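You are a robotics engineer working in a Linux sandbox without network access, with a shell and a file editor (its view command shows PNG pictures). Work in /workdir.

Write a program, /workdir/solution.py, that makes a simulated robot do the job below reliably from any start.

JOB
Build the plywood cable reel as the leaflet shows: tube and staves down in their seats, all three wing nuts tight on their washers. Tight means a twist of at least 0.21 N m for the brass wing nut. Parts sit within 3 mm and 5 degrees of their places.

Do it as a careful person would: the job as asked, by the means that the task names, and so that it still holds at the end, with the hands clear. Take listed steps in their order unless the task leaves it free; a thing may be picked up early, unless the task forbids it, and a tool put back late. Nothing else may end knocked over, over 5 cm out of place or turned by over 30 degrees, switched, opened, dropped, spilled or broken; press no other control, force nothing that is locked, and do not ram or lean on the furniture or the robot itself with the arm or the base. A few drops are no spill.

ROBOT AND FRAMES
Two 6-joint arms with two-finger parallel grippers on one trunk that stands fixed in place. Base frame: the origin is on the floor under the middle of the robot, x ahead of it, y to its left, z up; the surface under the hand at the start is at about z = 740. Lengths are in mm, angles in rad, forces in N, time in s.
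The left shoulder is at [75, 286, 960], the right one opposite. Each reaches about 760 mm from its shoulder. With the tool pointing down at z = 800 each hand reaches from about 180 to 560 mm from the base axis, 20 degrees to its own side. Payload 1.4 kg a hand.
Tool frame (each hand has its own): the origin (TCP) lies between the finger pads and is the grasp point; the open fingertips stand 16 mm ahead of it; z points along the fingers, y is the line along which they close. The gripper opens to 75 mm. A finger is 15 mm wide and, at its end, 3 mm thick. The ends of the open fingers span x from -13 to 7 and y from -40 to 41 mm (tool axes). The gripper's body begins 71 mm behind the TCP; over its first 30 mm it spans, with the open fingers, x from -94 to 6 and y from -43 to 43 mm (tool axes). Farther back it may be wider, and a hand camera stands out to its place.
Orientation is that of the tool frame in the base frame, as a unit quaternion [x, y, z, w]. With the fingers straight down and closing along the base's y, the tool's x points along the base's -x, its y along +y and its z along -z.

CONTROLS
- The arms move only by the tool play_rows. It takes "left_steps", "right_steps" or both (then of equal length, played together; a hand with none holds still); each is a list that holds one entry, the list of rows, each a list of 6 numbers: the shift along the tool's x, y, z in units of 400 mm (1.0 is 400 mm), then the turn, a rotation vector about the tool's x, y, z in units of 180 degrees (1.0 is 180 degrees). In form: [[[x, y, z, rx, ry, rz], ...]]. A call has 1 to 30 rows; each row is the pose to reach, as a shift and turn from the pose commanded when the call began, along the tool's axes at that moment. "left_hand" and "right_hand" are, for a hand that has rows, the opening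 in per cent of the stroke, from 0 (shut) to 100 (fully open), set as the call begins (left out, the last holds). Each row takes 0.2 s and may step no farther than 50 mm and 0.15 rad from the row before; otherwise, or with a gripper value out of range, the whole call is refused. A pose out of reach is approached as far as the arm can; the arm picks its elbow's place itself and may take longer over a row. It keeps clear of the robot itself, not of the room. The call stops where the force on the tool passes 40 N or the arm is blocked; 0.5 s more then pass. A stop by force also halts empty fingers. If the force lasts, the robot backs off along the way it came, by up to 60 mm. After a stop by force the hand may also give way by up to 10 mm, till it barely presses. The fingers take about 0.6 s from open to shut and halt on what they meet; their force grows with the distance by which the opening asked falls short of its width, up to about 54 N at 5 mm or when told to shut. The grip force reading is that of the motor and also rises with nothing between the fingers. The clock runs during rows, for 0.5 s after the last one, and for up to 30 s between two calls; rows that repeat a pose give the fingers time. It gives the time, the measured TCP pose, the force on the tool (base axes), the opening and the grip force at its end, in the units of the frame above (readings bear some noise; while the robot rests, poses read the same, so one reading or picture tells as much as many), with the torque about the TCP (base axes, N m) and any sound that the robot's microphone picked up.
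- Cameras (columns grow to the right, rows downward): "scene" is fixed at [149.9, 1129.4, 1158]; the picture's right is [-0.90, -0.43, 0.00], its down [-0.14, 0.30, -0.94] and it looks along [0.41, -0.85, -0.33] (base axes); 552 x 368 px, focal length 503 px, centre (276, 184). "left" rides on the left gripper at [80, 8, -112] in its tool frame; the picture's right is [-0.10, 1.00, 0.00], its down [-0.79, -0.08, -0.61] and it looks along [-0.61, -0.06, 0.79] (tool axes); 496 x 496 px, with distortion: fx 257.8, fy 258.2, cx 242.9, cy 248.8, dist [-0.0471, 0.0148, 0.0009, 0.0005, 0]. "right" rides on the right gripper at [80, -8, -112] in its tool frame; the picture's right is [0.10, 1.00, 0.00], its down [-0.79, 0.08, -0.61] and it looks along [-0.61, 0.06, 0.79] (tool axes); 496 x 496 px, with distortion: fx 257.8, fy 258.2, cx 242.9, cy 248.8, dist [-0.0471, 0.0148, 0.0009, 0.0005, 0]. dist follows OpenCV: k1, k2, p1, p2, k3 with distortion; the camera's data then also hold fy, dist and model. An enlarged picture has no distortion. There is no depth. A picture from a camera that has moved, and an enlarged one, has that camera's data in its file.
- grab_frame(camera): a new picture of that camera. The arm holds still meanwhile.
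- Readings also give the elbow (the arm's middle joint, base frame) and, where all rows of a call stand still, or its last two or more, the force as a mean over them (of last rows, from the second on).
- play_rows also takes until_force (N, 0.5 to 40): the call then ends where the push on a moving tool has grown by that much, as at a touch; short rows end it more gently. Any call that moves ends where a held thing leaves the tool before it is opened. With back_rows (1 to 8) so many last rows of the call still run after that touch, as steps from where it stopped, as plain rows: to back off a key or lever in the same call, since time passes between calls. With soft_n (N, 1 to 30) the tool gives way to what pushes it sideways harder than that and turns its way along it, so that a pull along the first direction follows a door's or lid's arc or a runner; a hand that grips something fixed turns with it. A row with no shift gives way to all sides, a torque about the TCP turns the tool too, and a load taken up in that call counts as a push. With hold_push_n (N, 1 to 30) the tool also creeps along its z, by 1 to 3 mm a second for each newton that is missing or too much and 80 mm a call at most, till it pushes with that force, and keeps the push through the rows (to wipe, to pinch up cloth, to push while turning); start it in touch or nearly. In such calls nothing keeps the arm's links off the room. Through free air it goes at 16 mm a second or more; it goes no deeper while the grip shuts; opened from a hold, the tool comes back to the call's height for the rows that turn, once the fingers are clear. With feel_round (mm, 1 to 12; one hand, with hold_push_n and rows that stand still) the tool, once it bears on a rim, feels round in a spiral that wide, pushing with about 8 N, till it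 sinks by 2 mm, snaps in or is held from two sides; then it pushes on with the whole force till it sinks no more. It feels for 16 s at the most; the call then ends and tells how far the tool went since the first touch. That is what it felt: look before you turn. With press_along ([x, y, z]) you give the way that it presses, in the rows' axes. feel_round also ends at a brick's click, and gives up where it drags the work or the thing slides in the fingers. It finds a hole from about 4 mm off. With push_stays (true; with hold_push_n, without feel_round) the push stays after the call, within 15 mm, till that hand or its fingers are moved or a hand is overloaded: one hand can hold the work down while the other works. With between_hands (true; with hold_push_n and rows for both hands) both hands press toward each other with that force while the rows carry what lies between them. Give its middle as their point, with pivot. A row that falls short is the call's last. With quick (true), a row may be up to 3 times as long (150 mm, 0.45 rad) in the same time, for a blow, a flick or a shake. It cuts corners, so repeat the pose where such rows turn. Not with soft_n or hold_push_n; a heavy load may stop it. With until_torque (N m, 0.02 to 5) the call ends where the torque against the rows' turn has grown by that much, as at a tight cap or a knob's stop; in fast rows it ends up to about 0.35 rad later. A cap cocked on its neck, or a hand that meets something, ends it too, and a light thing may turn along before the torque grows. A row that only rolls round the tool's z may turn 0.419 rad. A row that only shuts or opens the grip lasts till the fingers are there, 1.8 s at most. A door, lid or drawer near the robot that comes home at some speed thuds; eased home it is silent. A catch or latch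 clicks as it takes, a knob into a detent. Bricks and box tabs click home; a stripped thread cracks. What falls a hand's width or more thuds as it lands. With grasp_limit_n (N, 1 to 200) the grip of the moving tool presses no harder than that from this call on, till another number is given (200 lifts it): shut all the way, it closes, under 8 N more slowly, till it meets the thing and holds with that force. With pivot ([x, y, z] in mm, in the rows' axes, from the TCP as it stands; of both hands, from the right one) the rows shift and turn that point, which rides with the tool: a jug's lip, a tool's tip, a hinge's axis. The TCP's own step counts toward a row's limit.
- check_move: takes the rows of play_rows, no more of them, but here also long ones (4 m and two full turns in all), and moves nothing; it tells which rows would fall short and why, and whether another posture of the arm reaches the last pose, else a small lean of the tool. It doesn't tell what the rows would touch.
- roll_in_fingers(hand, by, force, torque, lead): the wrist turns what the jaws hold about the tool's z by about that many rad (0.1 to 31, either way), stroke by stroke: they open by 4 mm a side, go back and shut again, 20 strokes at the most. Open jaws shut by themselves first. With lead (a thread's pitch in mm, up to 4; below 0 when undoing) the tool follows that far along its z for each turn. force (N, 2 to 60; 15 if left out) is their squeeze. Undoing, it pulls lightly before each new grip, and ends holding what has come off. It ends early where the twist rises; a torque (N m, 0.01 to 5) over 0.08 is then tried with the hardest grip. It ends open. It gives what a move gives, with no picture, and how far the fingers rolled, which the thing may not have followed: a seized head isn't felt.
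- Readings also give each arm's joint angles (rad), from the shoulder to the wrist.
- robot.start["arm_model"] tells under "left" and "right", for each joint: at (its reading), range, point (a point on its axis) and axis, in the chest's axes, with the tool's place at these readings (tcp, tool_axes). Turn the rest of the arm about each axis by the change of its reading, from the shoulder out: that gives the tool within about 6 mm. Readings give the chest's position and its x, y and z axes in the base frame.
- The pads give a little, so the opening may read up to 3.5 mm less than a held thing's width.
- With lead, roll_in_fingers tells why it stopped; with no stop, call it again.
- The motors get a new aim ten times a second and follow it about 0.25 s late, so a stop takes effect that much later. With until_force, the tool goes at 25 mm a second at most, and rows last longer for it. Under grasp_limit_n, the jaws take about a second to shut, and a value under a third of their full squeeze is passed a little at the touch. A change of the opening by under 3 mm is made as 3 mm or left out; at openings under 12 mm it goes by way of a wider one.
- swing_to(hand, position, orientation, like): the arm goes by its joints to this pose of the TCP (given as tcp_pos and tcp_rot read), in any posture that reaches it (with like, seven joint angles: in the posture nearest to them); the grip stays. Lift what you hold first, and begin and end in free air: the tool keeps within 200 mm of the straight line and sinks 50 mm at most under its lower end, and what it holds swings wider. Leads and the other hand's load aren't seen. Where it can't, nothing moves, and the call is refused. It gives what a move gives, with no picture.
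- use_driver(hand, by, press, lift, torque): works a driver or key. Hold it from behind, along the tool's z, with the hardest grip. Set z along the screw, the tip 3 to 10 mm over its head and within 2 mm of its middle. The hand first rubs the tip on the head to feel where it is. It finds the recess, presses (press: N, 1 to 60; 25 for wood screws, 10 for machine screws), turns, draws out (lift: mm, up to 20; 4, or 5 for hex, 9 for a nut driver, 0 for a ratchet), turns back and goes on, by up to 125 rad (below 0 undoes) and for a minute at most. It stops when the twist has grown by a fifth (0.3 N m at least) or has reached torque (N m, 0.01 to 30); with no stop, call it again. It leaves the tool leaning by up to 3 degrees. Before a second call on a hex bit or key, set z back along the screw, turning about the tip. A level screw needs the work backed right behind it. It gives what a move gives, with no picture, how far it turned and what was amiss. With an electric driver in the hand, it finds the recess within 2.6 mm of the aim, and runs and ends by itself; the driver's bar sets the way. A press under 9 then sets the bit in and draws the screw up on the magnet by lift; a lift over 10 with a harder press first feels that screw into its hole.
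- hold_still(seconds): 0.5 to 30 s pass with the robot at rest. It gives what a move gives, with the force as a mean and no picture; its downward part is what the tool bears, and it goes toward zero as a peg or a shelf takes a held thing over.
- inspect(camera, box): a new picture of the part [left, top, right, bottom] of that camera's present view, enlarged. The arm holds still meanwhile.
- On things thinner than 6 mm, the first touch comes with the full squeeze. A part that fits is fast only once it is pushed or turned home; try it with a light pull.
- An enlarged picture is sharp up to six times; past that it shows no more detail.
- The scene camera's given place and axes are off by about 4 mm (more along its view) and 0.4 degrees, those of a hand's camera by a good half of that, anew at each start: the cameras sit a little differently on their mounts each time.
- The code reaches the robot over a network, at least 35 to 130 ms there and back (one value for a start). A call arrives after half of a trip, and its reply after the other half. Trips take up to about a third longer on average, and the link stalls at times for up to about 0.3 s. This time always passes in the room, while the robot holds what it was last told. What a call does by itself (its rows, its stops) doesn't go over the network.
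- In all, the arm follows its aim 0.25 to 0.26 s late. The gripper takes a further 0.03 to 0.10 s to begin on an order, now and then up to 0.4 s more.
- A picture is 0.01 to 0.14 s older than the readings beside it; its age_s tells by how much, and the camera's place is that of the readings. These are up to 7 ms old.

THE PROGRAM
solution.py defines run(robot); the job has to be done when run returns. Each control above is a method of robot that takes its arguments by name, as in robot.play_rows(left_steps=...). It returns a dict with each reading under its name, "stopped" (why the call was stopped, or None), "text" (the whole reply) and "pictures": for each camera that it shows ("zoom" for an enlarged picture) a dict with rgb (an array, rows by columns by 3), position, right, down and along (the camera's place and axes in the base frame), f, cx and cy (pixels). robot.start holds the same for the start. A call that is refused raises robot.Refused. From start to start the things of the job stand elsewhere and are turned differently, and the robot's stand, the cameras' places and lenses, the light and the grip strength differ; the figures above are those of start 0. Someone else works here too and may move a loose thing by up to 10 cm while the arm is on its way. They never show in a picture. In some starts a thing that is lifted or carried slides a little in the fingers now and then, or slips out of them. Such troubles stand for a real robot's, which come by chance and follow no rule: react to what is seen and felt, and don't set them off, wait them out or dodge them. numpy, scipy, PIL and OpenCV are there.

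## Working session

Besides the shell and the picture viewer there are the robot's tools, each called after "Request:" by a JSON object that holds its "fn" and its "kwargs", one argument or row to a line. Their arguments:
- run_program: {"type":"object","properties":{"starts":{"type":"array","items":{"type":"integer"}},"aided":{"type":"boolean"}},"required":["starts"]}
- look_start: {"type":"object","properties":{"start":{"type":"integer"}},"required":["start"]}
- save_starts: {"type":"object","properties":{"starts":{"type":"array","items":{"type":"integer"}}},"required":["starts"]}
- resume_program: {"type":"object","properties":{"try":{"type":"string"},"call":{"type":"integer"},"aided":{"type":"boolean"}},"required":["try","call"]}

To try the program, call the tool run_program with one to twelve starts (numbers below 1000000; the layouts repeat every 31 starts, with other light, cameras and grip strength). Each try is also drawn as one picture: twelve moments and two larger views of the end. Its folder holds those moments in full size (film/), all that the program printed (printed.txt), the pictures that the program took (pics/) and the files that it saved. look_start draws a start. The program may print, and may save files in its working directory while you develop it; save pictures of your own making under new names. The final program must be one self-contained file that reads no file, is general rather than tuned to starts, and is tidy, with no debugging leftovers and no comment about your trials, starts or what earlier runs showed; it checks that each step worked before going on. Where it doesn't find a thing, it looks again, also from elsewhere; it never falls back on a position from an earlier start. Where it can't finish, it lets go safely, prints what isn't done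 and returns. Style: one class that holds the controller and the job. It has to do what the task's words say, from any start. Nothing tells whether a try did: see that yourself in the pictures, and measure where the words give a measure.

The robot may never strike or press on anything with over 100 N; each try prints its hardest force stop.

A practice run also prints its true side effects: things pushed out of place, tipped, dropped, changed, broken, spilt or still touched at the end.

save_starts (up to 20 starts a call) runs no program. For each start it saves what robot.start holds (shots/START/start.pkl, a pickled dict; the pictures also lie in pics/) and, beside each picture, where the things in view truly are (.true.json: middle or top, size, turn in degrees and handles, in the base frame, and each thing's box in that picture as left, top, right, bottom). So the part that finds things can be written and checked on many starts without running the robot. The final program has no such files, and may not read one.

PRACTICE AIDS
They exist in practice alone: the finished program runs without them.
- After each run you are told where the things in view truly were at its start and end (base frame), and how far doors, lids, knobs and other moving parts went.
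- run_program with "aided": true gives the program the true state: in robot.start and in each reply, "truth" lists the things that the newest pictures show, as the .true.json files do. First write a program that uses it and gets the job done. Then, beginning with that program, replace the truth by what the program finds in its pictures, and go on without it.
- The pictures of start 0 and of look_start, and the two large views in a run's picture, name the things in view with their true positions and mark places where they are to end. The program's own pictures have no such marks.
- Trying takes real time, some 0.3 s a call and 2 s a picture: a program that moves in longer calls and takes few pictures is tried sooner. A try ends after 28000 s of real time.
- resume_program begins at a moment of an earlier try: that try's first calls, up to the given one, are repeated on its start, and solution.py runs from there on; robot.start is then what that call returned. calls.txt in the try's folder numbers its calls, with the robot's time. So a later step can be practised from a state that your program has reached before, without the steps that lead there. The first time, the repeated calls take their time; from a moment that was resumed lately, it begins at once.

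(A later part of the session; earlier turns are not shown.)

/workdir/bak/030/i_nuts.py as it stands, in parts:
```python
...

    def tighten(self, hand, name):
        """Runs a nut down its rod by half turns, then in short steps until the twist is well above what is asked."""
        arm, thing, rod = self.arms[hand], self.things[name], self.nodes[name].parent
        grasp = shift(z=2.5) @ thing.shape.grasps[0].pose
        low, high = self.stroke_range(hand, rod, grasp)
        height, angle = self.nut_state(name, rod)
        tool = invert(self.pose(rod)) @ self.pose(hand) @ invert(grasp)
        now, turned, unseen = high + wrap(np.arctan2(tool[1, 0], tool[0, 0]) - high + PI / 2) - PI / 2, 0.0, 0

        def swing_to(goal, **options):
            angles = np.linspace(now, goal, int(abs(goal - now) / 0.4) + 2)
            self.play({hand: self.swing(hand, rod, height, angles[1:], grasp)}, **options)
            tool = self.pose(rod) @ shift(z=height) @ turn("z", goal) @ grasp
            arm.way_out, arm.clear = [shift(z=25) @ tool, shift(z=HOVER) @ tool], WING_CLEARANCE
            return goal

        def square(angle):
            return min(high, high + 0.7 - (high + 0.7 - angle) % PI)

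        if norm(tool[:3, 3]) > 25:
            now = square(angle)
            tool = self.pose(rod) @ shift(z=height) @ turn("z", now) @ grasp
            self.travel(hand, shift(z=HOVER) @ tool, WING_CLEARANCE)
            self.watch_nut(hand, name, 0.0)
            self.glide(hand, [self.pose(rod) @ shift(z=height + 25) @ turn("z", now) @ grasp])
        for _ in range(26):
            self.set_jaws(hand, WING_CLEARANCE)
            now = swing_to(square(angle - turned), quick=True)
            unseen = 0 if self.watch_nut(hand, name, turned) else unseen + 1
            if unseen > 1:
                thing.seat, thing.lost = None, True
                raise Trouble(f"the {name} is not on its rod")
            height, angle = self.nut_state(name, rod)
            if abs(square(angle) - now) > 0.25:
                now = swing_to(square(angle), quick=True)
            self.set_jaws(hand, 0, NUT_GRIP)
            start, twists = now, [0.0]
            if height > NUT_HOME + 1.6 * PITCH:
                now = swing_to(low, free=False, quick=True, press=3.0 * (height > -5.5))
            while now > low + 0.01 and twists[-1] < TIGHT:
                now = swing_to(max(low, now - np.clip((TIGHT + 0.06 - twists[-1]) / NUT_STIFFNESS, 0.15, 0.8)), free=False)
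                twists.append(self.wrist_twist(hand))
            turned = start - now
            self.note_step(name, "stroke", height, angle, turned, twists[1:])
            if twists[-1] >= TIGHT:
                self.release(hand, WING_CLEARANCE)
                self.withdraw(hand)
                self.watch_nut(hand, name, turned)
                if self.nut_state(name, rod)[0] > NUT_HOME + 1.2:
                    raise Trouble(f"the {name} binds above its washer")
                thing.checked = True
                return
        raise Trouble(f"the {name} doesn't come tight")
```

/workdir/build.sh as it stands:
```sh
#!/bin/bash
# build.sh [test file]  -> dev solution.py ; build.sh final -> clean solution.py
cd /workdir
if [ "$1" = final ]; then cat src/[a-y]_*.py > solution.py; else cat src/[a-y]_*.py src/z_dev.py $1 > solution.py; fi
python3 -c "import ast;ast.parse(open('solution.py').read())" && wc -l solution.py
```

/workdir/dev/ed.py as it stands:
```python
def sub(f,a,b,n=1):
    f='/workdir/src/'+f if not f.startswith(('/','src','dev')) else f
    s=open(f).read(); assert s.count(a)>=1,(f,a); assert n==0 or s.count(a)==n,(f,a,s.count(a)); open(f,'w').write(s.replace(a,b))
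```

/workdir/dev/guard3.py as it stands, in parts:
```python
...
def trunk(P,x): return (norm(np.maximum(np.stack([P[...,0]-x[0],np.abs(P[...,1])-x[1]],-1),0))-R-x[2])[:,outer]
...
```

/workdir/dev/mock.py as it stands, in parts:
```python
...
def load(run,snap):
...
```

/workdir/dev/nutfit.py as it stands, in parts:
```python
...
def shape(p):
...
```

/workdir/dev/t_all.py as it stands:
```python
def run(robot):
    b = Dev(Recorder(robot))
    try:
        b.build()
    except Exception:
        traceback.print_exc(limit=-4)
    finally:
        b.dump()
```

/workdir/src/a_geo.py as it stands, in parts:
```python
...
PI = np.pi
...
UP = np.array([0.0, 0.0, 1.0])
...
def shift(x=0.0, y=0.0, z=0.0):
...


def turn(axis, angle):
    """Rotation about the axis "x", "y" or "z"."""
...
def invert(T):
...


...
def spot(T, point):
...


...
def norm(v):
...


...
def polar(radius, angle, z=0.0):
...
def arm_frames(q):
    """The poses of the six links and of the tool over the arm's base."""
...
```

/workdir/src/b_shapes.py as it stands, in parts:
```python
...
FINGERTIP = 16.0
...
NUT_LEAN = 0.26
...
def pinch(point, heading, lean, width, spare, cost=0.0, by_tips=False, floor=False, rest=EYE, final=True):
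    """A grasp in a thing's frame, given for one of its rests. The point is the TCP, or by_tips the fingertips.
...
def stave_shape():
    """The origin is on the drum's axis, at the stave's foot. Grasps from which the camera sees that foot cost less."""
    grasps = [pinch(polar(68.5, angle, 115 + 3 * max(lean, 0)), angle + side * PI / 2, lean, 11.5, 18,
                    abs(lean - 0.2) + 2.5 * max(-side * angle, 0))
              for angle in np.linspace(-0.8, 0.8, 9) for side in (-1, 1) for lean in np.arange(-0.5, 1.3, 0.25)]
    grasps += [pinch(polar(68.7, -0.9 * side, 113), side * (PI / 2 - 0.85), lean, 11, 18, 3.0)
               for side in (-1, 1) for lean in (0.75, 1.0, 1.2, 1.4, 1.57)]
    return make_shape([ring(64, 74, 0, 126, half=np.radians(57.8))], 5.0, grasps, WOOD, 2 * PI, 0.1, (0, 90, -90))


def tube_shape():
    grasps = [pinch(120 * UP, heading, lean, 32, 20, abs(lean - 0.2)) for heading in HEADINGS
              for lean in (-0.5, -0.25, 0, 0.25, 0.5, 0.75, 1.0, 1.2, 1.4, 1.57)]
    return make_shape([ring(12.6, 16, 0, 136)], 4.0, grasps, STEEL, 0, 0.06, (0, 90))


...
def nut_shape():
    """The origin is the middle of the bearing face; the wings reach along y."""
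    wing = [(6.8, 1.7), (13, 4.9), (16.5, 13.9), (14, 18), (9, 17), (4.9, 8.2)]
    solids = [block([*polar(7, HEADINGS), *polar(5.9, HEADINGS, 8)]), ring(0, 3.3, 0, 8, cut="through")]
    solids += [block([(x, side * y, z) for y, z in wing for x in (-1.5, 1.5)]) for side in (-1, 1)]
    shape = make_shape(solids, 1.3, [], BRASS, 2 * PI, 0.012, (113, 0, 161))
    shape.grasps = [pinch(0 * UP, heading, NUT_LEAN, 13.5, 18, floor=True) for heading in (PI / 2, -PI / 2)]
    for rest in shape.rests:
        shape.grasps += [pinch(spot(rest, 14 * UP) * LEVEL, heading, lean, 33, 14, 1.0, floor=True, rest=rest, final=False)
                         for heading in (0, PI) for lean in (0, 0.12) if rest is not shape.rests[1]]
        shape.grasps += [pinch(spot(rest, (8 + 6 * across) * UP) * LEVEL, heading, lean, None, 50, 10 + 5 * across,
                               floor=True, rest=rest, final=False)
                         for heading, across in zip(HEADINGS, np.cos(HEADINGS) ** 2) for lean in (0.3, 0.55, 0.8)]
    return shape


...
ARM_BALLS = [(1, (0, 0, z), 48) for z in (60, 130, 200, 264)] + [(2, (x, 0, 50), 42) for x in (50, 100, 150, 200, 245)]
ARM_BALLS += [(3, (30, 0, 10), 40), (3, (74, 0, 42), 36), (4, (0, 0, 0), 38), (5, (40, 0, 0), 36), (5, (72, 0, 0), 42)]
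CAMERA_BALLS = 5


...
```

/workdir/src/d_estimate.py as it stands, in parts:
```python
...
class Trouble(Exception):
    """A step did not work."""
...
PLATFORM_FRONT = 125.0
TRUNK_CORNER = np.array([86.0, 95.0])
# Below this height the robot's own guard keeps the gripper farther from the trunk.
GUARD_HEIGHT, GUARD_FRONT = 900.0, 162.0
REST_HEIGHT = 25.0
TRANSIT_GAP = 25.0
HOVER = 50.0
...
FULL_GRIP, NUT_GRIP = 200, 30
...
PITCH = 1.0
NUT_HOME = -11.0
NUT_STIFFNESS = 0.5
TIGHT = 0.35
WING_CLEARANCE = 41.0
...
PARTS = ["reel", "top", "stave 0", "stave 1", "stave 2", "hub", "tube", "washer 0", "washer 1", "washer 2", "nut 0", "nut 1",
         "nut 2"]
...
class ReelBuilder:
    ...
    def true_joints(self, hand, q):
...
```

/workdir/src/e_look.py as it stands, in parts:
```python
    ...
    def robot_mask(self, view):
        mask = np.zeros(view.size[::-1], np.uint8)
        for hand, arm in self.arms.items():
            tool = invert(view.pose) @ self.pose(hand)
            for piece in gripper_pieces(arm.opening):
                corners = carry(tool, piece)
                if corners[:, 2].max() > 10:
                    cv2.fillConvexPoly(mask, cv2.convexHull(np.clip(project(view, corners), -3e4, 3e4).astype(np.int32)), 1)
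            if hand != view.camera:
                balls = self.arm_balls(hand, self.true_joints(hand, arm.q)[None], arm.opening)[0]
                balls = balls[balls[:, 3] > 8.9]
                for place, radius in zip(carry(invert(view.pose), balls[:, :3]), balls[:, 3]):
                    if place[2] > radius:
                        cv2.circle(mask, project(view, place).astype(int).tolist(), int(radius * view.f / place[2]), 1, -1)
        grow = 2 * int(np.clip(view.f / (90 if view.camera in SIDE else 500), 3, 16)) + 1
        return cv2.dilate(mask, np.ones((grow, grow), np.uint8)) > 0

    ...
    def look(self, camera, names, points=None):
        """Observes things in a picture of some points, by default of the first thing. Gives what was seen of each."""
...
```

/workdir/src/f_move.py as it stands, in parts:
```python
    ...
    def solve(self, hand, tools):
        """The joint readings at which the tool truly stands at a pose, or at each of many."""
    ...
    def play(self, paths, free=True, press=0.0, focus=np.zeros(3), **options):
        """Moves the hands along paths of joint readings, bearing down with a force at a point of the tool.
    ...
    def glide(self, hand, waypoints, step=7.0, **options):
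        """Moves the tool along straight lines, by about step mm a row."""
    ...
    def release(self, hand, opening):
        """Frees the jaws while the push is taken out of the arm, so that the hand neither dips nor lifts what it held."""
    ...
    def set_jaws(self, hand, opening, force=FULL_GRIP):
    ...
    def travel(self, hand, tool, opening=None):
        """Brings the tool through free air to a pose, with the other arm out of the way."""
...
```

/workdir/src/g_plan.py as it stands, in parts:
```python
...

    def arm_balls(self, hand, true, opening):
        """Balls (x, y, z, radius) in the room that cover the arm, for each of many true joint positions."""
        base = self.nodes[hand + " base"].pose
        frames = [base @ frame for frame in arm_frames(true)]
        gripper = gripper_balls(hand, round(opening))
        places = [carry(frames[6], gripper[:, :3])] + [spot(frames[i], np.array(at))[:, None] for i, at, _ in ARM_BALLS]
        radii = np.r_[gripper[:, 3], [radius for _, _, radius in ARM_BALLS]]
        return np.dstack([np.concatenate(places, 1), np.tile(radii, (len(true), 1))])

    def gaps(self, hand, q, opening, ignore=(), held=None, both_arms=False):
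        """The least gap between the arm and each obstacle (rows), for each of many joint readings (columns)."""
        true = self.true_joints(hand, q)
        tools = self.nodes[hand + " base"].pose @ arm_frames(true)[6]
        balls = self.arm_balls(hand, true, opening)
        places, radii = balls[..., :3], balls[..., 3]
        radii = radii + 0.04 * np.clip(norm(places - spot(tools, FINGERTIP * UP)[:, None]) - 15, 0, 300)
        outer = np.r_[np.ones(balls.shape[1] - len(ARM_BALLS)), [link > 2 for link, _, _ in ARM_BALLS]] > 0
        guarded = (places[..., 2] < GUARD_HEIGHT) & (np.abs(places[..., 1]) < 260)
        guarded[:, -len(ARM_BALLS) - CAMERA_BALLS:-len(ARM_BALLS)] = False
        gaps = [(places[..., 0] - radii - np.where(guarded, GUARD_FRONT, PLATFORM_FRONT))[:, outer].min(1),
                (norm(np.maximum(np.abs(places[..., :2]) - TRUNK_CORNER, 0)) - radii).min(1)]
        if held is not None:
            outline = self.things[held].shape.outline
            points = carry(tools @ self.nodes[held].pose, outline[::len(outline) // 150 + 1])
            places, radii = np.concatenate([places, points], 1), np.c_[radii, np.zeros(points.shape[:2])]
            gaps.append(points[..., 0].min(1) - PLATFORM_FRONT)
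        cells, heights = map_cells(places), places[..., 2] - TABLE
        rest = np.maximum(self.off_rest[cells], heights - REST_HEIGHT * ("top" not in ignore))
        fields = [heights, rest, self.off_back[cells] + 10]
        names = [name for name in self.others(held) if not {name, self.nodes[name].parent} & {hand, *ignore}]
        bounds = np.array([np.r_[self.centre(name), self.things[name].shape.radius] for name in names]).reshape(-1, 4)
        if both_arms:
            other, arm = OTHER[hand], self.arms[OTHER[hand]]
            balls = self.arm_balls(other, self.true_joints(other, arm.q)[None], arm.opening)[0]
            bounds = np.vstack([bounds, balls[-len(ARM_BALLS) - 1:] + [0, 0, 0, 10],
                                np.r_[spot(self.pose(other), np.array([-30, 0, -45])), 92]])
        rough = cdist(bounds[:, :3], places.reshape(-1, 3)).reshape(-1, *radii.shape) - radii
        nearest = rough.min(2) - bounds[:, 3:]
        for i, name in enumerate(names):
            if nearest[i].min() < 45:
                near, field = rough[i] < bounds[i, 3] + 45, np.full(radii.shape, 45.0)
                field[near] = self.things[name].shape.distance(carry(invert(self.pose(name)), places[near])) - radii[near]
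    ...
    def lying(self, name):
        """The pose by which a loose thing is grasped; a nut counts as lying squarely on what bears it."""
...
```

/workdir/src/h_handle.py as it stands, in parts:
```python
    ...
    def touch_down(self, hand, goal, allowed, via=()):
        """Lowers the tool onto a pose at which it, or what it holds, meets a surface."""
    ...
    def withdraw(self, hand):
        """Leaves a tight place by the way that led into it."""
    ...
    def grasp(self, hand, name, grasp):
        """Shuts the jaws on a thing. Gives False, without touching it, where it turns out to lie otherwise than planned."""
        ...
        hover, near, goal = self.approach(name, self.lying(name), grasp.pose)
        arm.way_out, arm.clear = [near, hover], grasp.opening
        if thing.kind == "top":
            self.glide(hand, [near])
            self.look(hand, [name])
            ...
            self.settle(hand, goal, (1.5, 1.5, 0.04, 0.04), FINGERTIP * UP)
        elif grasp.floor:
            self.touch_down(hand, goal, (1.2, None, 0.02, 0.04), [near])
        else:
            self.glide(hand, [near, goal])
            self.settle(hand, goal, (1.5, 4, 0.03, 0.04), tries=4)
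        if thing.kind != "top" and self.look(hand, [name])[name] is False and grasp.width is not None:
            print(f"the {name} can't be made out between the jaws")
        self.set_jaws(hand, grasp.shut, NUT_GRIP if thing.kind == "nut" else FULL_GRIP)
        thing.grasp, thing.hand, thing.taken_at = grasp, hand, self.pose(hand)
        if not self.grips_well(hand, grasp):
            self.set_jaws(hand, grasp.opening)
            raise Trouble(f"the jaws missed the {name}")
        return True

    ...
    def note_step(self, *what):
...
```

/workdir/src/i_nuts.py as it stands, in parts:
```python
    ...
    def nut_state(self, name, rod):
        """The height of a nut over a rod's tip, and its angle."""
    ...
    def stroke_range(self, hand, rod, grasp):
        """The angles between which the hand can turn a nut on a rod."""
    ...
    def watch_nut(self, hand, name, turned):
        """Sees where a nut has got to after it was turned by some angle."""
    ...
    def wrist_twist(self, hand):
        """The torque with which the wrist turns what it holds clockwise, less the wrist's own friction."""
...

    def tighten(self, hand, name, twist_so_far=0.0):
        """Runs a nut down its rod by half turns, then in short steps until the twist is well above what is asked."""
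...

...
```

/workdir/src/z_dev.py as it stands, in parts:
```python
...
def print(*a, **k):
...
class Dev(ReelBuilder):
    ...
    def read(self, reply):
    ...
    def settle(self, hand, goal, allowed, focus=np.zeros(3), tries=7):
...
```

```bash
cd /workdir; cat > /tmp/e1.py <<'EOF'
exec(open('/workdir/dev/ed.py').read())
sub('g_plan.py','''    def arm_balls(self, hand, true, opening):
        """Balls (x, y, z, radius) in the room that cover the arm, for each of many true joint positions."""
        base = self.nodes[hand + " base"].pose
        frames = [base @ frame for frame in arm_frames(true)]
''','''    def arm_balls(self, hand, q, opening, as_read=False):
        """Balls (x, y, z, radius) that cover the arm for each of many joint readings: truly, or as the robot has it."""
        base = self.arms[hand].base if as_read else self.nodes[hand + " base"].pose
        frames = [base @ frame for frame in arm_frames(q if as_read else self.true_joints(hand, q))]
''')
sub('g_plan.py','np.tile(radii, (len(true), 1))','np.tile(radii, (len(q), 1))')
sub('g_plan.py','''        true = self.true_joints(hand, q)
        tools = self.nodes[hand + " base"].pose @ arm_frames(true)[6]
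        balls = self.arm_balls(hand, true, opening)
''','''        tools = self.nodes[hand + " base"].pose @ arm_frames(self.true_joints(hand, q))[6]
        balls = self.arm_balls(hand, q, opening)
''')
sub('g_plan.py','''        guarded = (places[..., 2] < GUARD_HEIGHT) & (np.abs(places[..., 1]) < 260)
        guarded[:, -len(ARM_BALLS) - CAMERA_BALLS:-len(ARM_BALLS)] = False
        gaps = [(places[..., 0] - radii - np.where(guarded, GUARD_FRONT, PLATFORM_FRONT))[:, outer].min(1),
                (norm(np.maximum(np.abs(places[..., :2]) - TRUNK_CORNER, 0)) - radii).min(1)]
''','''        guarded = self.arm_balls(hand, q, opening, as_read=True)[:, outer]
        gaps = [(norm(np.maximum(guarded[..., [0, 2]] - GUARD_CORNER, 0)) - guarded[..., 3]).min(1),
                (places[..., 0] - radii - PLATFORM_FRONT)[:, outer].min(1),
                (norm(np.maximum(np.abs(places[..., :2]) - TRUNK_CORNER, 0)) - radii).min(1)]
''')
sub('g_plan.py','self.arm_balls(other, self.true_joints(other, arm.q)[None], arm.opening)','self.arm_balls(other, arm.q[None], arm.opening)')
sub('e_look.py','self.arm_balls(hand, self.true_joints(hand, arm.q)[None], arm.opening)','self.arm_balls(hand, arm.q[None], arm.opening)')
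sub('d_estimate.py','''# Below this height the robot's own guard keeps the gripper farther from the trunk.
GUARD_HEIGHT, GUARD_FRONT = 900.0, 162.0
''','''# The front and top of the space round the platform that the robot's own guard keeps the arms out of.
GUARD_CORNER = np.array([174.0, 858.0])
''')
sub('b_shapes.py','CAMERA_BALLS = 5\n','')
# staves: the camera has to see the foot
sub('b_shapes.py','abs(lean - 0.2) + 2.5 * max(-side * angle, 0))','abs(lean - 0.2) + 12 * max(-lean, 0) + 2.5 * max(-side * angle, 0))')
sub('b_shapes.py','pinch(120 * UP, heading, lean, 32, 20, abs(lean - 0.2))','pinch(120 * UP, heading, lean, 32, 20, abs(lean - 0.2) + 6 * max(-lean, 0))')
sub('b_shapes.py','pinch(0 * UP, heading, NUT_LEAN, 13.5, 18, floor=True)','pinch(polar(-1.7, heading), heading, NUT_LEAN, 13.5, 18, floor=True)')
EOF
python3 /tmp/e1.py; grep -n "arm_balls" src/*.py dev/*.py | cut -c1-150; cat dev/p5.py | head -60; cat dev/ps.py
```

```text
src/e_look.py:59:                balls = self.arm_balls(hand, arm.q[None], arm.opening)[0]
src/f_move.py:231:        balls = self.arm_balls(hand, goals, 40)
src/g_plan.py:3:    def arm_balls(self, hand, q, opening, as_read=False):
src/g_plan.py:15:        balls = self.arm_balls(hand, q, opening)
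src/g_plan.py:19:        guarded = self.arm_balls(hand, q, opening, as_read=True)[:, outer]
src/g_plan.py:35:            balls = self.arm_balls(other, arm.q[None], arm.opening)[0]
dev/t_body.py:20:                    B = b.arm_balls(hand, q[None], 75)[0][:-9 - 5]; k = (B[:, 0] - B[:, 3]).argmin()
# kinematic dry run of the planner on a survey snapshot
exec(open('/workdir/dev/replay.py').read())
class R: n=0; t=0
print=_print
def park(b,h): b.arms[h].q=arm_joints(pointing(polar(250,0.6*SIDE[h],40),0.6*SIDE[h],0.2))
RT=[]
def go(b,h,tool,opening):
    park(b,OTHER[h]); q=b.solve(h,tool); t0=time.time(); rows=b.route(h,q,opening); RT.append((time.time()-t0,len(rows))); b.arms[h].q=q; return len(rows)
def bring(b,name,seat=True):
    out=[]; t0=time.time(); th=b.things[name]
    for it in range(6):
        m=b.next_move(name,b.seats(name) if seat else None); 
        if it==0: c=b.chain[0][2]
        h=m.hand; g=m.grasp
        a=b.approach(name,b.lying(name),g.pose); n1=go(b,h,a[0],g.opening)
        b.anchor(name,h,invert(g.pose),np.ones(6)); b.arms[h].held=name; th.grasp=g
        tool=b.entry(name,m.place)[0]@g.pose if m.last and seat else b.approach(name,m.place,g.pose)[0]
        n2=go(b,h,tool,g.width or 20); b.arms[h].held=None
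        lean=np.degrees(np.arccos(-a[0][2,2])); lean2=np.degrees(np.arccos(-tool[2,2]))
        out.append('%s%s(%.0f>%.0f,%d,%d)'%(h[0].upper(),'~' if g.width is None else '',lean,lean2,n1,n2))
        b.anchor(name,None,m.result,np.ones(6)); b.arms[h].q=b.solve(h,b.approach(name,b.entry(name,m.place)[-1] if m.last and seat else m.place,g.pose)[0])
        if m.last:
            if seat: b.reparent(name,'reel'); th.seat=b.nodes[name].pose
            break
    return '%s %.0f %s %.0fs'%(name,c,' '.join(out),time.time()-t0)
for s in map(int,sys.argv[1:]):
    b=Dev.restore(R(),glob.glob(f'/workdir/snaps/{s}/*.pkl')[0]); o=[]; b.say=lambda *a:0; s<12 and b.place_board()
    place,blk=b.choose_station(); b.kept=(b.centre('reel')[:2],place)
    for name in blk:
        try: o.append(bring(b,name,False))
        except Trouble as e: o.append('!!! %s'%e)
    b.nodes['reel'].pose[:2,3]=place; b.kept=None
    for name in b.others(None):
        if kind_of(name)=='nut' and b.shaded(name):
            try: o.append('SHADE '+bring(b,name,False))
            except Trouble as e: o.append('!!! shade %s'%e)
    for name in ['tube','stave 0','stave 1','stave 2','top','hub','washer 0','washer 1','washer 2','nut 0','nut 1','nut 2']:
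        try: o.append(bring(b,name))
        except Trouble as e:
            o.append('!!! %s %s'%(name,e)); 
            for a in b.arms.values(): a.held=None
            b.anchor(name,None,b.seats(name)[0],np.ones(6)); b.reparent(name,'reel'); b.things[name].seat=b.nodes[name].pose
    print(s,' | '.join(o),flush=True)
    print(s,'routes: max %.1fs mean %.2fs rows %.1f'%(max(r[0] for r in RT),np.mean([r[0] for r in RT]),np.mean([r[1] for r in RT]))); RT.clear()
import sys,re
for l in open('/tmp/pa.txt').readlines()+open('/tmp/pb.txt').readlines():
    if 'routes' in l: continue
    p=l.strip().split(' | '); s=p[0].split()[0]; p[0]=p[0][len(s)+1:]
    def cost(x):
        m=re.match(r'[a-z]+ (?:\d )?(\d+) ',x); return int(m[1]) if m else 99
    o=[re.sub(r',\d+,\d+\)',')',x) for x in p if cost(x)>(52 if 'nut' in x else 21) or '>7' in x and 'stave' in x or '>57) 0' in x]
    if o: print(s,' | '.join(o))
```

```bash
cd /workdir; python3 dev/ns.py 032_start43 032_start56 032_start47 032_start52 2>&1 | cut -c1-150 | head -50
```

```text
032_start43 479 n 8 mean [ 3.7 -0.  -3.7  3.4  0.2 -3.7  0.5 -0.3 -3.2 11.   8.5]
       [430.    3.9  -0.6  -4.3   2.3  -0.1  -4.   -2.5  -0.4  -2.5  10.9   2.1]
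       [441.    2.7   0.1  -5.4   2.1   0.   -5.3  -1.1  -0.6  -2.3  10.9   1.9]
032_start43 681 n 8 mean [ 2.3  0.5 -3.   1.9  0.7 -2.7  0.9 -1.1 -1.9  9.9  6.1]
       [548.    2.3   0.2  -2.4   1.7   0.8  -2.2  -0.4  -1.    0.6  10.9   2.1]
       [553.    2.8   1.   -1.7   2.9   0.9  -2.   -0.6  -5.7  -0.4  10.9   0. ]
       [568.    1.1   0.9  -2.9   0.4   0.3  -2.9  -1.2  -0.   -0.3  10.9   1.9]
       [586.    2.2   1.3  -3.2  -0.    0.9  -0.8   0.3  -0.6  -1.5   1.9   2.1]
032_start43 800 n 8 mean [ 3.4 -0.2 -4.3  3.4  0.3 -3.9  1.9 -0.2 -4.2 11.4 11. ]
032_start56 436 n 8 mean [ 3.6 -1.  -4.9  3.5  0.3 -4.7  3.5  0.1 -5.1 11.8 11.6]
032_start56 595 n 8 mean [ 2.7 -1.4 -5.   3.1 -0.1 -4.5  3.9  0.5 -4.9 11.8 11.7]
032_start56 724 n 9 mean [ 4.5 -1.5 -6.1  4.9 -0.2 -5.7  3.1  0.6 -6.3 12.2 12. ]
032_start47 554 n 8 mean [ 3.3  0.  -3.2  3.   0.6 -2.9  3.  -1.1 -3.2 11.2 10.9]
032_start47 693 n 9 mean [ 4.4  0.4 -2.8  4.5  0.6 -2.6  1.4 -1.1 -2.4 11.2 10. ]
       [658.    3.1   1.7  -3.6   3.    0.7  -3.4  -1.6  -1.5  -0.9  11.1   2. ]
032_start47 818 n 9 mean [ 4.9 -0.1 -3.7  5.1  0.6 -3.3  4.  -1.3 -3.6 11.4 11.2]
032_start52 461 n 8 mean [ 3.6 -2.  -4.7  3.6 -0.3 -3.9  1.7  0.6 -4.2 11.4 11.3]
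032_start52 592 n 9 mean [ 3.3 -1.2 -5.8  3.4  0.3 -4.8  1.1  0.1 -5.  11.7 11.5]
032_start52 702 n 8 mean [ 3.6 -1.6 -6.   3.8 -0.6 -4.7  2.9  1.1 -4.9 11.9 11.8]
```

```bash
cd /workdir; cat > /tmp/e2.py <<'EOF'
exec(open('/workdir/dev/ed.py').read())
s=open('/workdir/src/i_nuts.py').read()
i=s.index('    def tighten(')
s=s[:i]+'''    def tighten(self, hand, name):
        """Turns a nut that is started on its rod until the twist is well above what is asked, and sees that it is down."""
        arm, rod = self.arms[hand], self.nodes[name].parent
        low, high = self.stroke_range(hand, rod, self.things[name].shape.grasps[0].pose)
        if norm((self.pose(hand) - self.pose(rod))[:3, 3]) > 35:
            angle = self.square_angle(name, high)
            self.travel(hand, shift(z=HOVER) @ self.nut_tool(name, angle), WING_CLEARANCE)
            self.watch_nut(hand, name, 0.0)
            self.glide(hand, [shift(z=25) @ self.nut_tool(name, angle)])
        try:
            turned = self.run_down(hand, name, low, high)
        finally:
            arm.way_out, arm.clear = [shift(z=lift) @ self.pose(hand) for lift in (25, HOVER)], WING_CLEARANCE
        self.release(hand, WING_CLEARANCE)
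        self.withdraw(hand)
        self.watch_nut(hand, name, turned)
        if self.nut_state(name, rod)[0] > NUT_HOME + 1.2:
            raise Trouble(f"the {name} binds above its washer")
        self.things[name].checked = True

    def nut_tool(self, name, angles):
        """The poses of the tool that hold a nut low on its boss at some angles, with the fingertips clear of the washer."""
        rod = self.nodes[name].parent
        height = max(self.nut_state(name, rod)[0] + 0.5, NUT_HOME + 2)
        return self.pose(rod) @ shift(z=height) @ turn("z", angles) @ self.things[name].shape.grasps[0].pose

    def square_angle(self, name, high, turned=0.0):
        """The angle near the start of a stroke at which the jaws shut square to the wings, once these have turned on."""
        angle = self.nut_state(name, self.nodes[name].parent)[1] - turned
        return min(high, high + 0.7 - (high + 0.7 - angle) % PI)

    def run_down(self, hand, name, low, high):
        """Turns a nut by strokes between two angles, at the end in short steps. Gives how far the last stroke went."""
        thing, rod = self.things[name], self.nodes[name].parent

        def hand_angle():
            pose = invert(self.nut_tool(name, high - PI / 2)) @ self.pose(hand)
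            pose = thing.shape.grasps[0].pose @ pose @ invert(thing.shape.grasps[0].pose)
            return high - PI / 2 + np.arctan2(pose[1, 0], pose[0, 0])

        def swing_to(goal, **options):
            angles = np.linspace(now, goal, int(abs(goal - now) / 0.4) + 2)
            self.play({hand: self.solve(hand, self.nut_tool(name, angles[1:]))}, **options)
            return goal

        now, turned, twist_now, unseen, slips = hand_angle(), 0.0, 0.0, 0, 0
        for _ in range(30):
            self.release(hand, WING_CLEARANCE)
            now = swing_to(self.square_angle(name, high, turned), quick=True)
            unseen = 0 if self.watch_nut(hand, name, turned) else unseen + 1
            if unseen > 1:
                thing.seat, thing.lost = None, True
                raise Trouble(f"the {name} is not on its rod")
            if abs(self.square_angle(name, high) - now) > 0.25:
                now = swing_to(self.square_angle(name, high), quick=True)
            self.settle(hand, self.nut_tool(name, now), (2.0, 1.2, 0.06, 0.3), FINGERTIP * UP, tries=2)
            start, height = now, self.nut_state(name, rod)[0]
            try:
                self.set_jaws(hand, 0, NUT_GRIP)
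                if height > NUT_HOME + 1.6 * PITCH:
                    now = swing_to(low, free=False, quick=True, press=4)
                while now > low + 0.01 and twist_now < TIGHT:
                    step = np.clip((TIGHT + 0.06 - twist_now) / NUT_STIFFNESS, 0.15, 0.8)
                    now = swing_to(max(low, now - step), free=False, press=4)
                    twist_now = self.wrist_twist(hand)
                    self.note_step(name, "twist", twist_now, self.arms[hand].opening)
            except Trouble:
                now, slips = hand_angle(), slips + 1
                if slips > 5:
                    raise
            turned = start - now
            self.note_step(name, "stroke", height, turned, self.arms[hand].opening)
            if twist_now >= TIGHT:
                return turned
        raise Trouble(f"the {name} doesn't come tight")

'''
open('/workdir/src/i_nuts.py','w').write(s)
sub('d_estimate.py','TIGHT = 0.35','TIGHT = 0.41')
sub('h_handle.py','''        elif grasp.floor:
            self.touch_down(hand, goal, (1.2, None, 0.02, 0.04), [near])
        else:
            self.glide(hand, [near, goal])
            self.settle(hand, goal, (1.5, 4, 0.03, 0.04), tries=4)
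        if thing.kind != "top" and self.look(hand, [name])[name] is False and grasp.width is not None:
            print(f"the {name} can't be made out between the jaws")
''','''        elif grasp.floor:
            for via in ([near], [], []):
                self.touch_down(hand, goal, (1.2, None, 0.02, 0.04), via)
                self.look(hand, [name])
                goal = self.lying(name) @ grasp.pose
                if grasp.width is None or abs(spot(invert(self.pose(hand)) @ goal, FINGERTIP * UP)[0]) < 2.3:
                    break
                self.note_step(name, "regrasp", spot(invert(self.pose(hand)) @ goal, FINGERTIP * UP))
        else:
            self.glide(hand, [near, goal])
            self.settle(hand, goal, (1.5, 4, 0.03, 0.04), tries=4)
            self.look(hand, [name])
''')
EOF
python3 /tmp/e2.py; grep -c "made out" runs/03[02]*/steps.txt; sed -n 1,60p src/a_geo.py
```

```text
runs/030_start1/steps.txt:0
runs/030_start13/steps.txt:0
runs/030_start20/steps.txt:0
runs/030_start7/steps.txt:0
runs/032_start43/steps.txt:0
runs/032_start47/steps.txt:0
runs/032_start52/steps.txt:0
runs/032_start56/steps.txt:0
"""Builds the plywood cable reel: tube, staves, top flange, hub plate, washers and wing nuts.

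Lengths are in mm and angles in rad. A pose is a 4 x 4 matrix, a twist is a shift followed by a rotation vector.
"""
import re
from functools import lru_cache
from types import SimpleNamespace

import cv2
import numpy as np
from scipy import ndimage
from scipy.sparse.csgraph import dijkstra
from scipy.spatial import ConvexHull
from scipy.spatial.distance import cdist
from scipy.spatial.transform import Rotation

PI = np.pi
EYE = np.eye(4)
UP = np.array([0.0, 0.0, 1.0])
LEVEL = np.array([1.0, 1.0, 0.0])
THIRDS = np.arange(3) * 2 * PI / 3
TABLE = 740.0


# ---------------------------------------------------------------- rigid motions

def twist(x):
    """The pose, or array of poses, of one twist or an array of twists."""
    x = np.asarray(x, float)
    T = np.zeros(x.shape[:-1] + (4, 4))
    T[..., :3, :3] = Rotation.from_rotvec(x[..., 3:].reshape(-1, 3)).as_matrix().reshape(x.shape[:-1] + (3, 3))
    T[..., :3, 3] = x[..., :3]
    T[..., 3, 3] = 1
    return T


def untwist(T):
    turn = Rotation.from_matrix(T[..., :3, :3].reshape(-1, 3, 3)).as_rotvec().reshape(T.shape[:-2] + (3,))
    return np.concatenate([T[..., :3, 3], turn], -1)


def shift(x=0.0, y=0.0, z=0.0):
    T = np.tile(EYE, np.broadcast(x, y, z).shape + (1, 1))
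    T[..., 0, 3], T[..., 1, 3], T[..., 2, 3] = x, y, z
    return T


def turn(axis, angle):
    """Rotation about the axis "x", "y" or "z"."""
    i, j = {"x": (1, 2), "y": (2, 0), "z": (0, 1)}[axis]
    T = np.tile(EYE, np.shape(angle) + (1, 1))
    T[..., i, i] = T[..., j, j] = np.cos(angle)
    T[..., j, i] = np.sin(angle)
    T[..., i, j] = -T[..., j, i]
    return T


def invert(T):
    inverse = np.zeros_like(T)
    inverse[..., :3, :3] = np.swapaxes(T[..., :3, :3], -1, -2)
```

```bash
cd /workdir; cat > /tmp/e3.py <<'EOF'
exec(open('/workdir/dev/ed.py').read())
sub('i_nuts.py','''            pose = invert(self.nut_tool(name, high - PI / 2)) @ self.pose(hand)
            pose = thing.shape.grasps[0].pose @ pose @ invert(thing.shape.grasps[0].pose)
''','''            pose = invert(self.pose(rod) @ turn("z", high - PI / 2) @ thing.shape.grasps[0].pose @ invert(self.pose(hand)))
''')
sub('i_nuts.py','''            pose = invert(self.pose(rod) @ turn("z", high - PI / 2) @ thing.shape.grasps[0].pose @ invert(self.pose(hand)))
''','''            pose = invert(self.pose(rod) @ turn("z", high - PI / 2)) @ self.pose(hand) @ invert(thing.shape.grasps[0].pose)
''')
EOF
python3 /tmp/e3.py; ./build.sh dev/t_all.py; cat dev/replay.py | head -12; ls runs/032_start43/snap*
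export OMP_NUM_THREADS=1
(python3 dev/p5.py 0 1 2 3 4 5 6 7 8 9 10 11 12 13 > /tmp/pa.txt 2>&1 &) ; (python3 dev/p5.py 14 15 16 17 18 19 20 21 22 23 26 27 29 30 > /tmp/pb.txt 2>&1 &)
cat > /tmp/m1.py <<'EOF'
exec(open('/workdir/dev/mock.py').read())
m,b=load('032_start43',800)
name=[n for n in PARTS[-3:]][0]; th=b.things[name]; th.checked=False
b.watch_nut=lambda h,n,t:True
m.grip=lambda:11.5
b.nodes[name].pose[2,3]=-7
k=[0]
def tw(h):
    k[0]+=1; return 0.1*k[0]
b.wrist_twist=tw
ow=b.watch_nut
def wn(h,n,t):
    rod=b.nodes[n].parent; hh,a=b.nut_state(n,rod); b.nodes[n].pose=shift(z=max(NUT_HOME,hh-3*t/6.28))@turn('z',a-t); return True
b.watch_nut=wn
b.tighten('left',name); print(th.checked, b.robot.n, m.t)
EOF
python3 /tmp/m1.py
```

```text
2541 solution.py
import time,sys,glob,json,pickle,os
sys.path.insert(0,'/workdir/dev')
for f in sorted(glob.glob('/workdir/src/*.py')): 
    pass
_src=''.join(open(f).read() for f in sorted(glob.glob('/workdir/src/[a-z]_*.py')))
open('/tmp/all_%d.py'%os.getpid(),'w').write(_src)
exec(compile(_src,'/tmp/all_%d.py'%os.getpid(),'exec'))
from mont import mont
class Replay:
    class Refused(Exception): pass
    def __init__(self,run):
        d=pickle.load(open(run+'/log.pkl','rb')); self.start=d['start']; self.log=d['log']; self.i=0
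runs/032_start43/snap_0021.pkl
runs/032_start43/snap_0042.pkl
runs/032_start43/snap_0060.pkl
runs/032_start43/snap_0073.pkl
runs/032_start43/snap_0098.pkl
runs/032_start43/snap_0124.pkl
runs/032_start43/snap_0155.pkl
runs/032_start43/snap_0208.pkl
runs/032_start43/snap_0237.pkl
runs/032_start43/snap_0264.pkl
runs/032_start43/snap_0291.pkl
runs/032_start43/snap_0311.pkl
runs/032_start43/snap_0349.pkl
runs/032_start43/snap_0479.pkl
runs/032_start43/snap_0681.pkl
runs/032_start43/snap_0800.pkl
    nut 0 stroke -7.0 2.1 11.5
    nut 0 stroke -8.0 3.14 11.5
    nut 0 twist 0.1 11.5
    nut 0 twist 0.2 11.5
    nut 0 twist 0.3 11.5
    nut 0 twist 0.4 11.5
    nut 0 twist 0.5 11.5
    nut 0 stroke -9.51 2.57 11.5
True 824 32.8
```

```bash
cd /workdir; for i in $(seq 56); do pgrep -f dev/p5.py >/dev/null || break; sleep 10; done; wc -l /tmp/pa.txt /tmp/pb.txt; python3 dev/ps.py | cut -c1-330
```

```text
   28 /tmp/pa.txt
   28 /tmp/pb.txt
   56 total
0 stave 2 24 R(57>57) R(57>57) L(29>29) 1s
1 stave 0 15 R(72>72) L(29>29) 1s
3 SHADE nut 1 17 L~(46>46) 0s
4 stave 0 28 R(43>43) R(43>43) 1s
5 stave 1 31 R(57>57) 1s
10 hub 28 R(54>54) L(49>49) 1s
11 stave 2 24 R(72>72) R(14>14) L(29>29) 1s
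12 !!! nut 2 no way to move the nut 2
13 stave 2 15 L(72>72) L(29>29) 1s
14 stave 2 24 R(72>72) R(14>14) L(29>29) 1s
15 stave 1 13 L(72>72) L(14>14) 1s
16 SHADE nut 1 22 L~(46>46) 0s
17 stave 1 13 L(72>72) L(14>14) 1s
30 stave 1 17 R(72>72) L(43>43) 1s
```

```bash
cd /workdir; cat /tmp/pa.txt /tmp/pb.txt | grep -v routes | awk -F' \\| ' '{o=$1; for(i=2;i<=NF;i++) if($i~/stave|tube/) o=o" | "$i; print o}' | sed -E 's/,[0-9]+,[0-9]+\)/)/g; s/ [0-9]+s//g; s/stave /s/g' | cut -c1-200; cat dev/p7.py | head -40
```

```text
0 nut 2 8 L(7>7) | tube 12 L(69>69) L(0>0) | s0 14 R(57>57) L(29>29) | s1 6 L(43>43) | s2 24 R(57>57) R(57>57) L(29>29)
1 tube 3 L(29>29) | s0 15 R(72>72) L(29>29) | s1 15 R(43>43) L(29>29) | s2 14 R(43>43) L(29>29)
2 tube 4 L(43>43) | s0 4 L(14>14) | s1 7 L(43>43) | s2 13 R(29>29) L(29>29)
3 SHADE nut 1 17 L~(46>46) | tube 4 L(43>43) | s0 14 R(14>14) L(43>43) | s1 2 L(29>29) | s2 13 R(43>43) L(29>29)
4 tube 10 L(57>57) L(0>0) | s0 28 R(43>43) R(43>43) | s1 13 L(57>57) | s2 10 L(43>43)
5 tube 3 L(29>29) | s0 4 L(29>29) | s1 31 R(57>57) | s2 8 L(43>43)
6 tube 3 L(29>29) | s0 2 L(29>29) | s1 14 R(29>29) L(29>29) | s2 11 R(14>14) L(29>29)
7 nut 0 7 L(7>7) | tube 5 L(43>43) | s0 13 L(57>57) | s1 13 R(14>14) L(43>43) | s2 14 R(43>43) L(29>29)
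8 tube 13 R(69>69) L(0>0) | s0 5 L(43>43) | s1 13 R(43>43) | s2 16 R(43>43) L(43>43)
9 tube 3 L(29>29) | s0 14 L(57>57) L(29>29) | s1 14 R(57>57) L(29>29) | s2 14 R(43>43) L(29>29)
10 tube 3 L(29>29) | s0 5 L(43>43) | s1 7 L(43>43) | s2 13 R(43>43) L(29>29)
11 tube 11 L(57>57) | s0 15 R(29>29) L(43>43) | s1 12 R(14>14) L(29>29) | s2 24 R(72>72) R(14>14) L(29>29)
12 hub 7 R(23>23) | tube 4 L(43>43) | s0 0 R(14>14) | s1 2 R(29>29) | s2 5 R(43>43)
13 tube 4 L(43>43) | s0 10 L(43>43) | s1 13 R(14>14) L(29>29) | s2 15 L(72>72) L(29>29)
14 nut 1 7 L(7>7) | tube 11 L(80>80) L(0>0) | s0 3 L(29>29) | s1 6 L(43>43) | s2 24 R(72>72) R(14>14) L(29>29)
15 tube 0 L(0>0) | s0 13 L(57>57) | s1 13 L(72>72) L(14>14) | s2 12 R(14>14) L(29>29)
16 SHADE nut 1 22 L~(46>46) | tube 12 L(57>57) | s0 5 L(43>43) | s1 9 L(43>43) | s2 15 R(43>43) L(29>29)
17 tube 11 L(69>69) L(0>0) | s0 15 R(57>57) L(29>29) | s1 13 L(72>72) L(14>14) | s2 13 L(57>57)
18 tube 4 L(43>43) | s0 6 L(43>43) | s1 20 R(15>14) L(43>43) | s2 18 R(57>57) L(29>29)
19 tube 4 L(43>43) | s0 3 L(29>29) | s1 14 R(43>43) L(29>29) | s2 12 R(14>14) L(29>29)
20 tube 4 L(43>43) | s0 16 R(43>43) | s1 5 L(29>29) | s2 19 R(57>57) L(43>43)
21 tube 11 L(57>57) L(0>0) | s0 3 L(29>29) | s1 2 L(29>29) | s2 14 R(57>57) L(29>29)
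22 tube 4 L(43>43) | s0 5 L(43>43) | s1 13 L(57>57) | s2 14 R(43>43) L(29>29)
23 tube 4 L(43>43) | s0 5 L(43>43) | s1 14 R(29>29) L(43>43) | s2 11 R(14>14) L(29>29)
26 tube 4 L(43>43) | s0 2 L(29>29) | s1 14 R(29>29) L(29>29) | s2 13 R(14>14) L(29>29)
27 tube 9 L(43>43) | s0 10 L(43>43) | s1 15 R(57>57) L(29>29) | s2 15 R(14>14) L(43>43)
29 nut 0 7 R(7>7) | tube 11 L(57>57) L(0>0) | s0 5 R(29>29) | s1 3 R(14>14) | s2 2 L(29>29)
30 nut 0 8 L(7>7) | tube 12 L(57>57) | s0 16 L(57>57) L(43>43) | s1 17 R(72>72) L(43>43) | s2 13 R(14>14) L(29>29)
# dry run up to a named part, then pickle-less interactive debugging:  exec after setting S (layout) and UPTO
src=open('/workdir/dev/p5.py').read(); exec(src[:src.index('for s in map')])
def upto(s,stop):
    b=Dev.restore(R(),glob.glob(f'/workdir/snaps/{s}/*.pkl')[0]); b.say=lambda *a:0; b.place_board()
    place,blk=b.choose_station(); b.kept=(b.centre('reel')[:2],place)
    for name in blk: bring(b,name,False)
    b.nodes['reel'].pose[:2,3]=place; b.kept=None
    for name in ['tube','stave 0','stave 1','stave 2','top','hub','washer 0','washer 1','washer 2','nut 0','nut 1','nut 2']:
        if name==stop: return b
        if name.startswith('nut') or FULL: bring(b,name); continue
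        b.anchor(name,None,b.seats(name)[0],np.ones(6)); b.reparent(name,'reel'); b.things[name].seat=b.nodes[name].pose
FULL=False
def labels(b,hand,ignore=(),held=None):
    return ['platform','trunk']+['heldplat']*(held is not None)+['table','rest','back']+[n for n in b.others(held) if not {n,b.nodes[n].parent}&{hand,*ignore}]
def why(b,hand,q,opening,ignore=(),held=None,both=False):
    g=b.gaps(hand,np.atleast_2d(q),opening,ignore,held,both).min(1); L=labels(b,hand,ignore,held); L+=['arm']*(len(g)-len(L))
    return ' '.join('%s:%.0f'%(L[i],g[i]) for i in np.argsort(g)[:3])
```

```bash
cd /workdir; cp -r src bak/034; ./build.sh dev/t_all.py
```

```text
2541 solution.py
```

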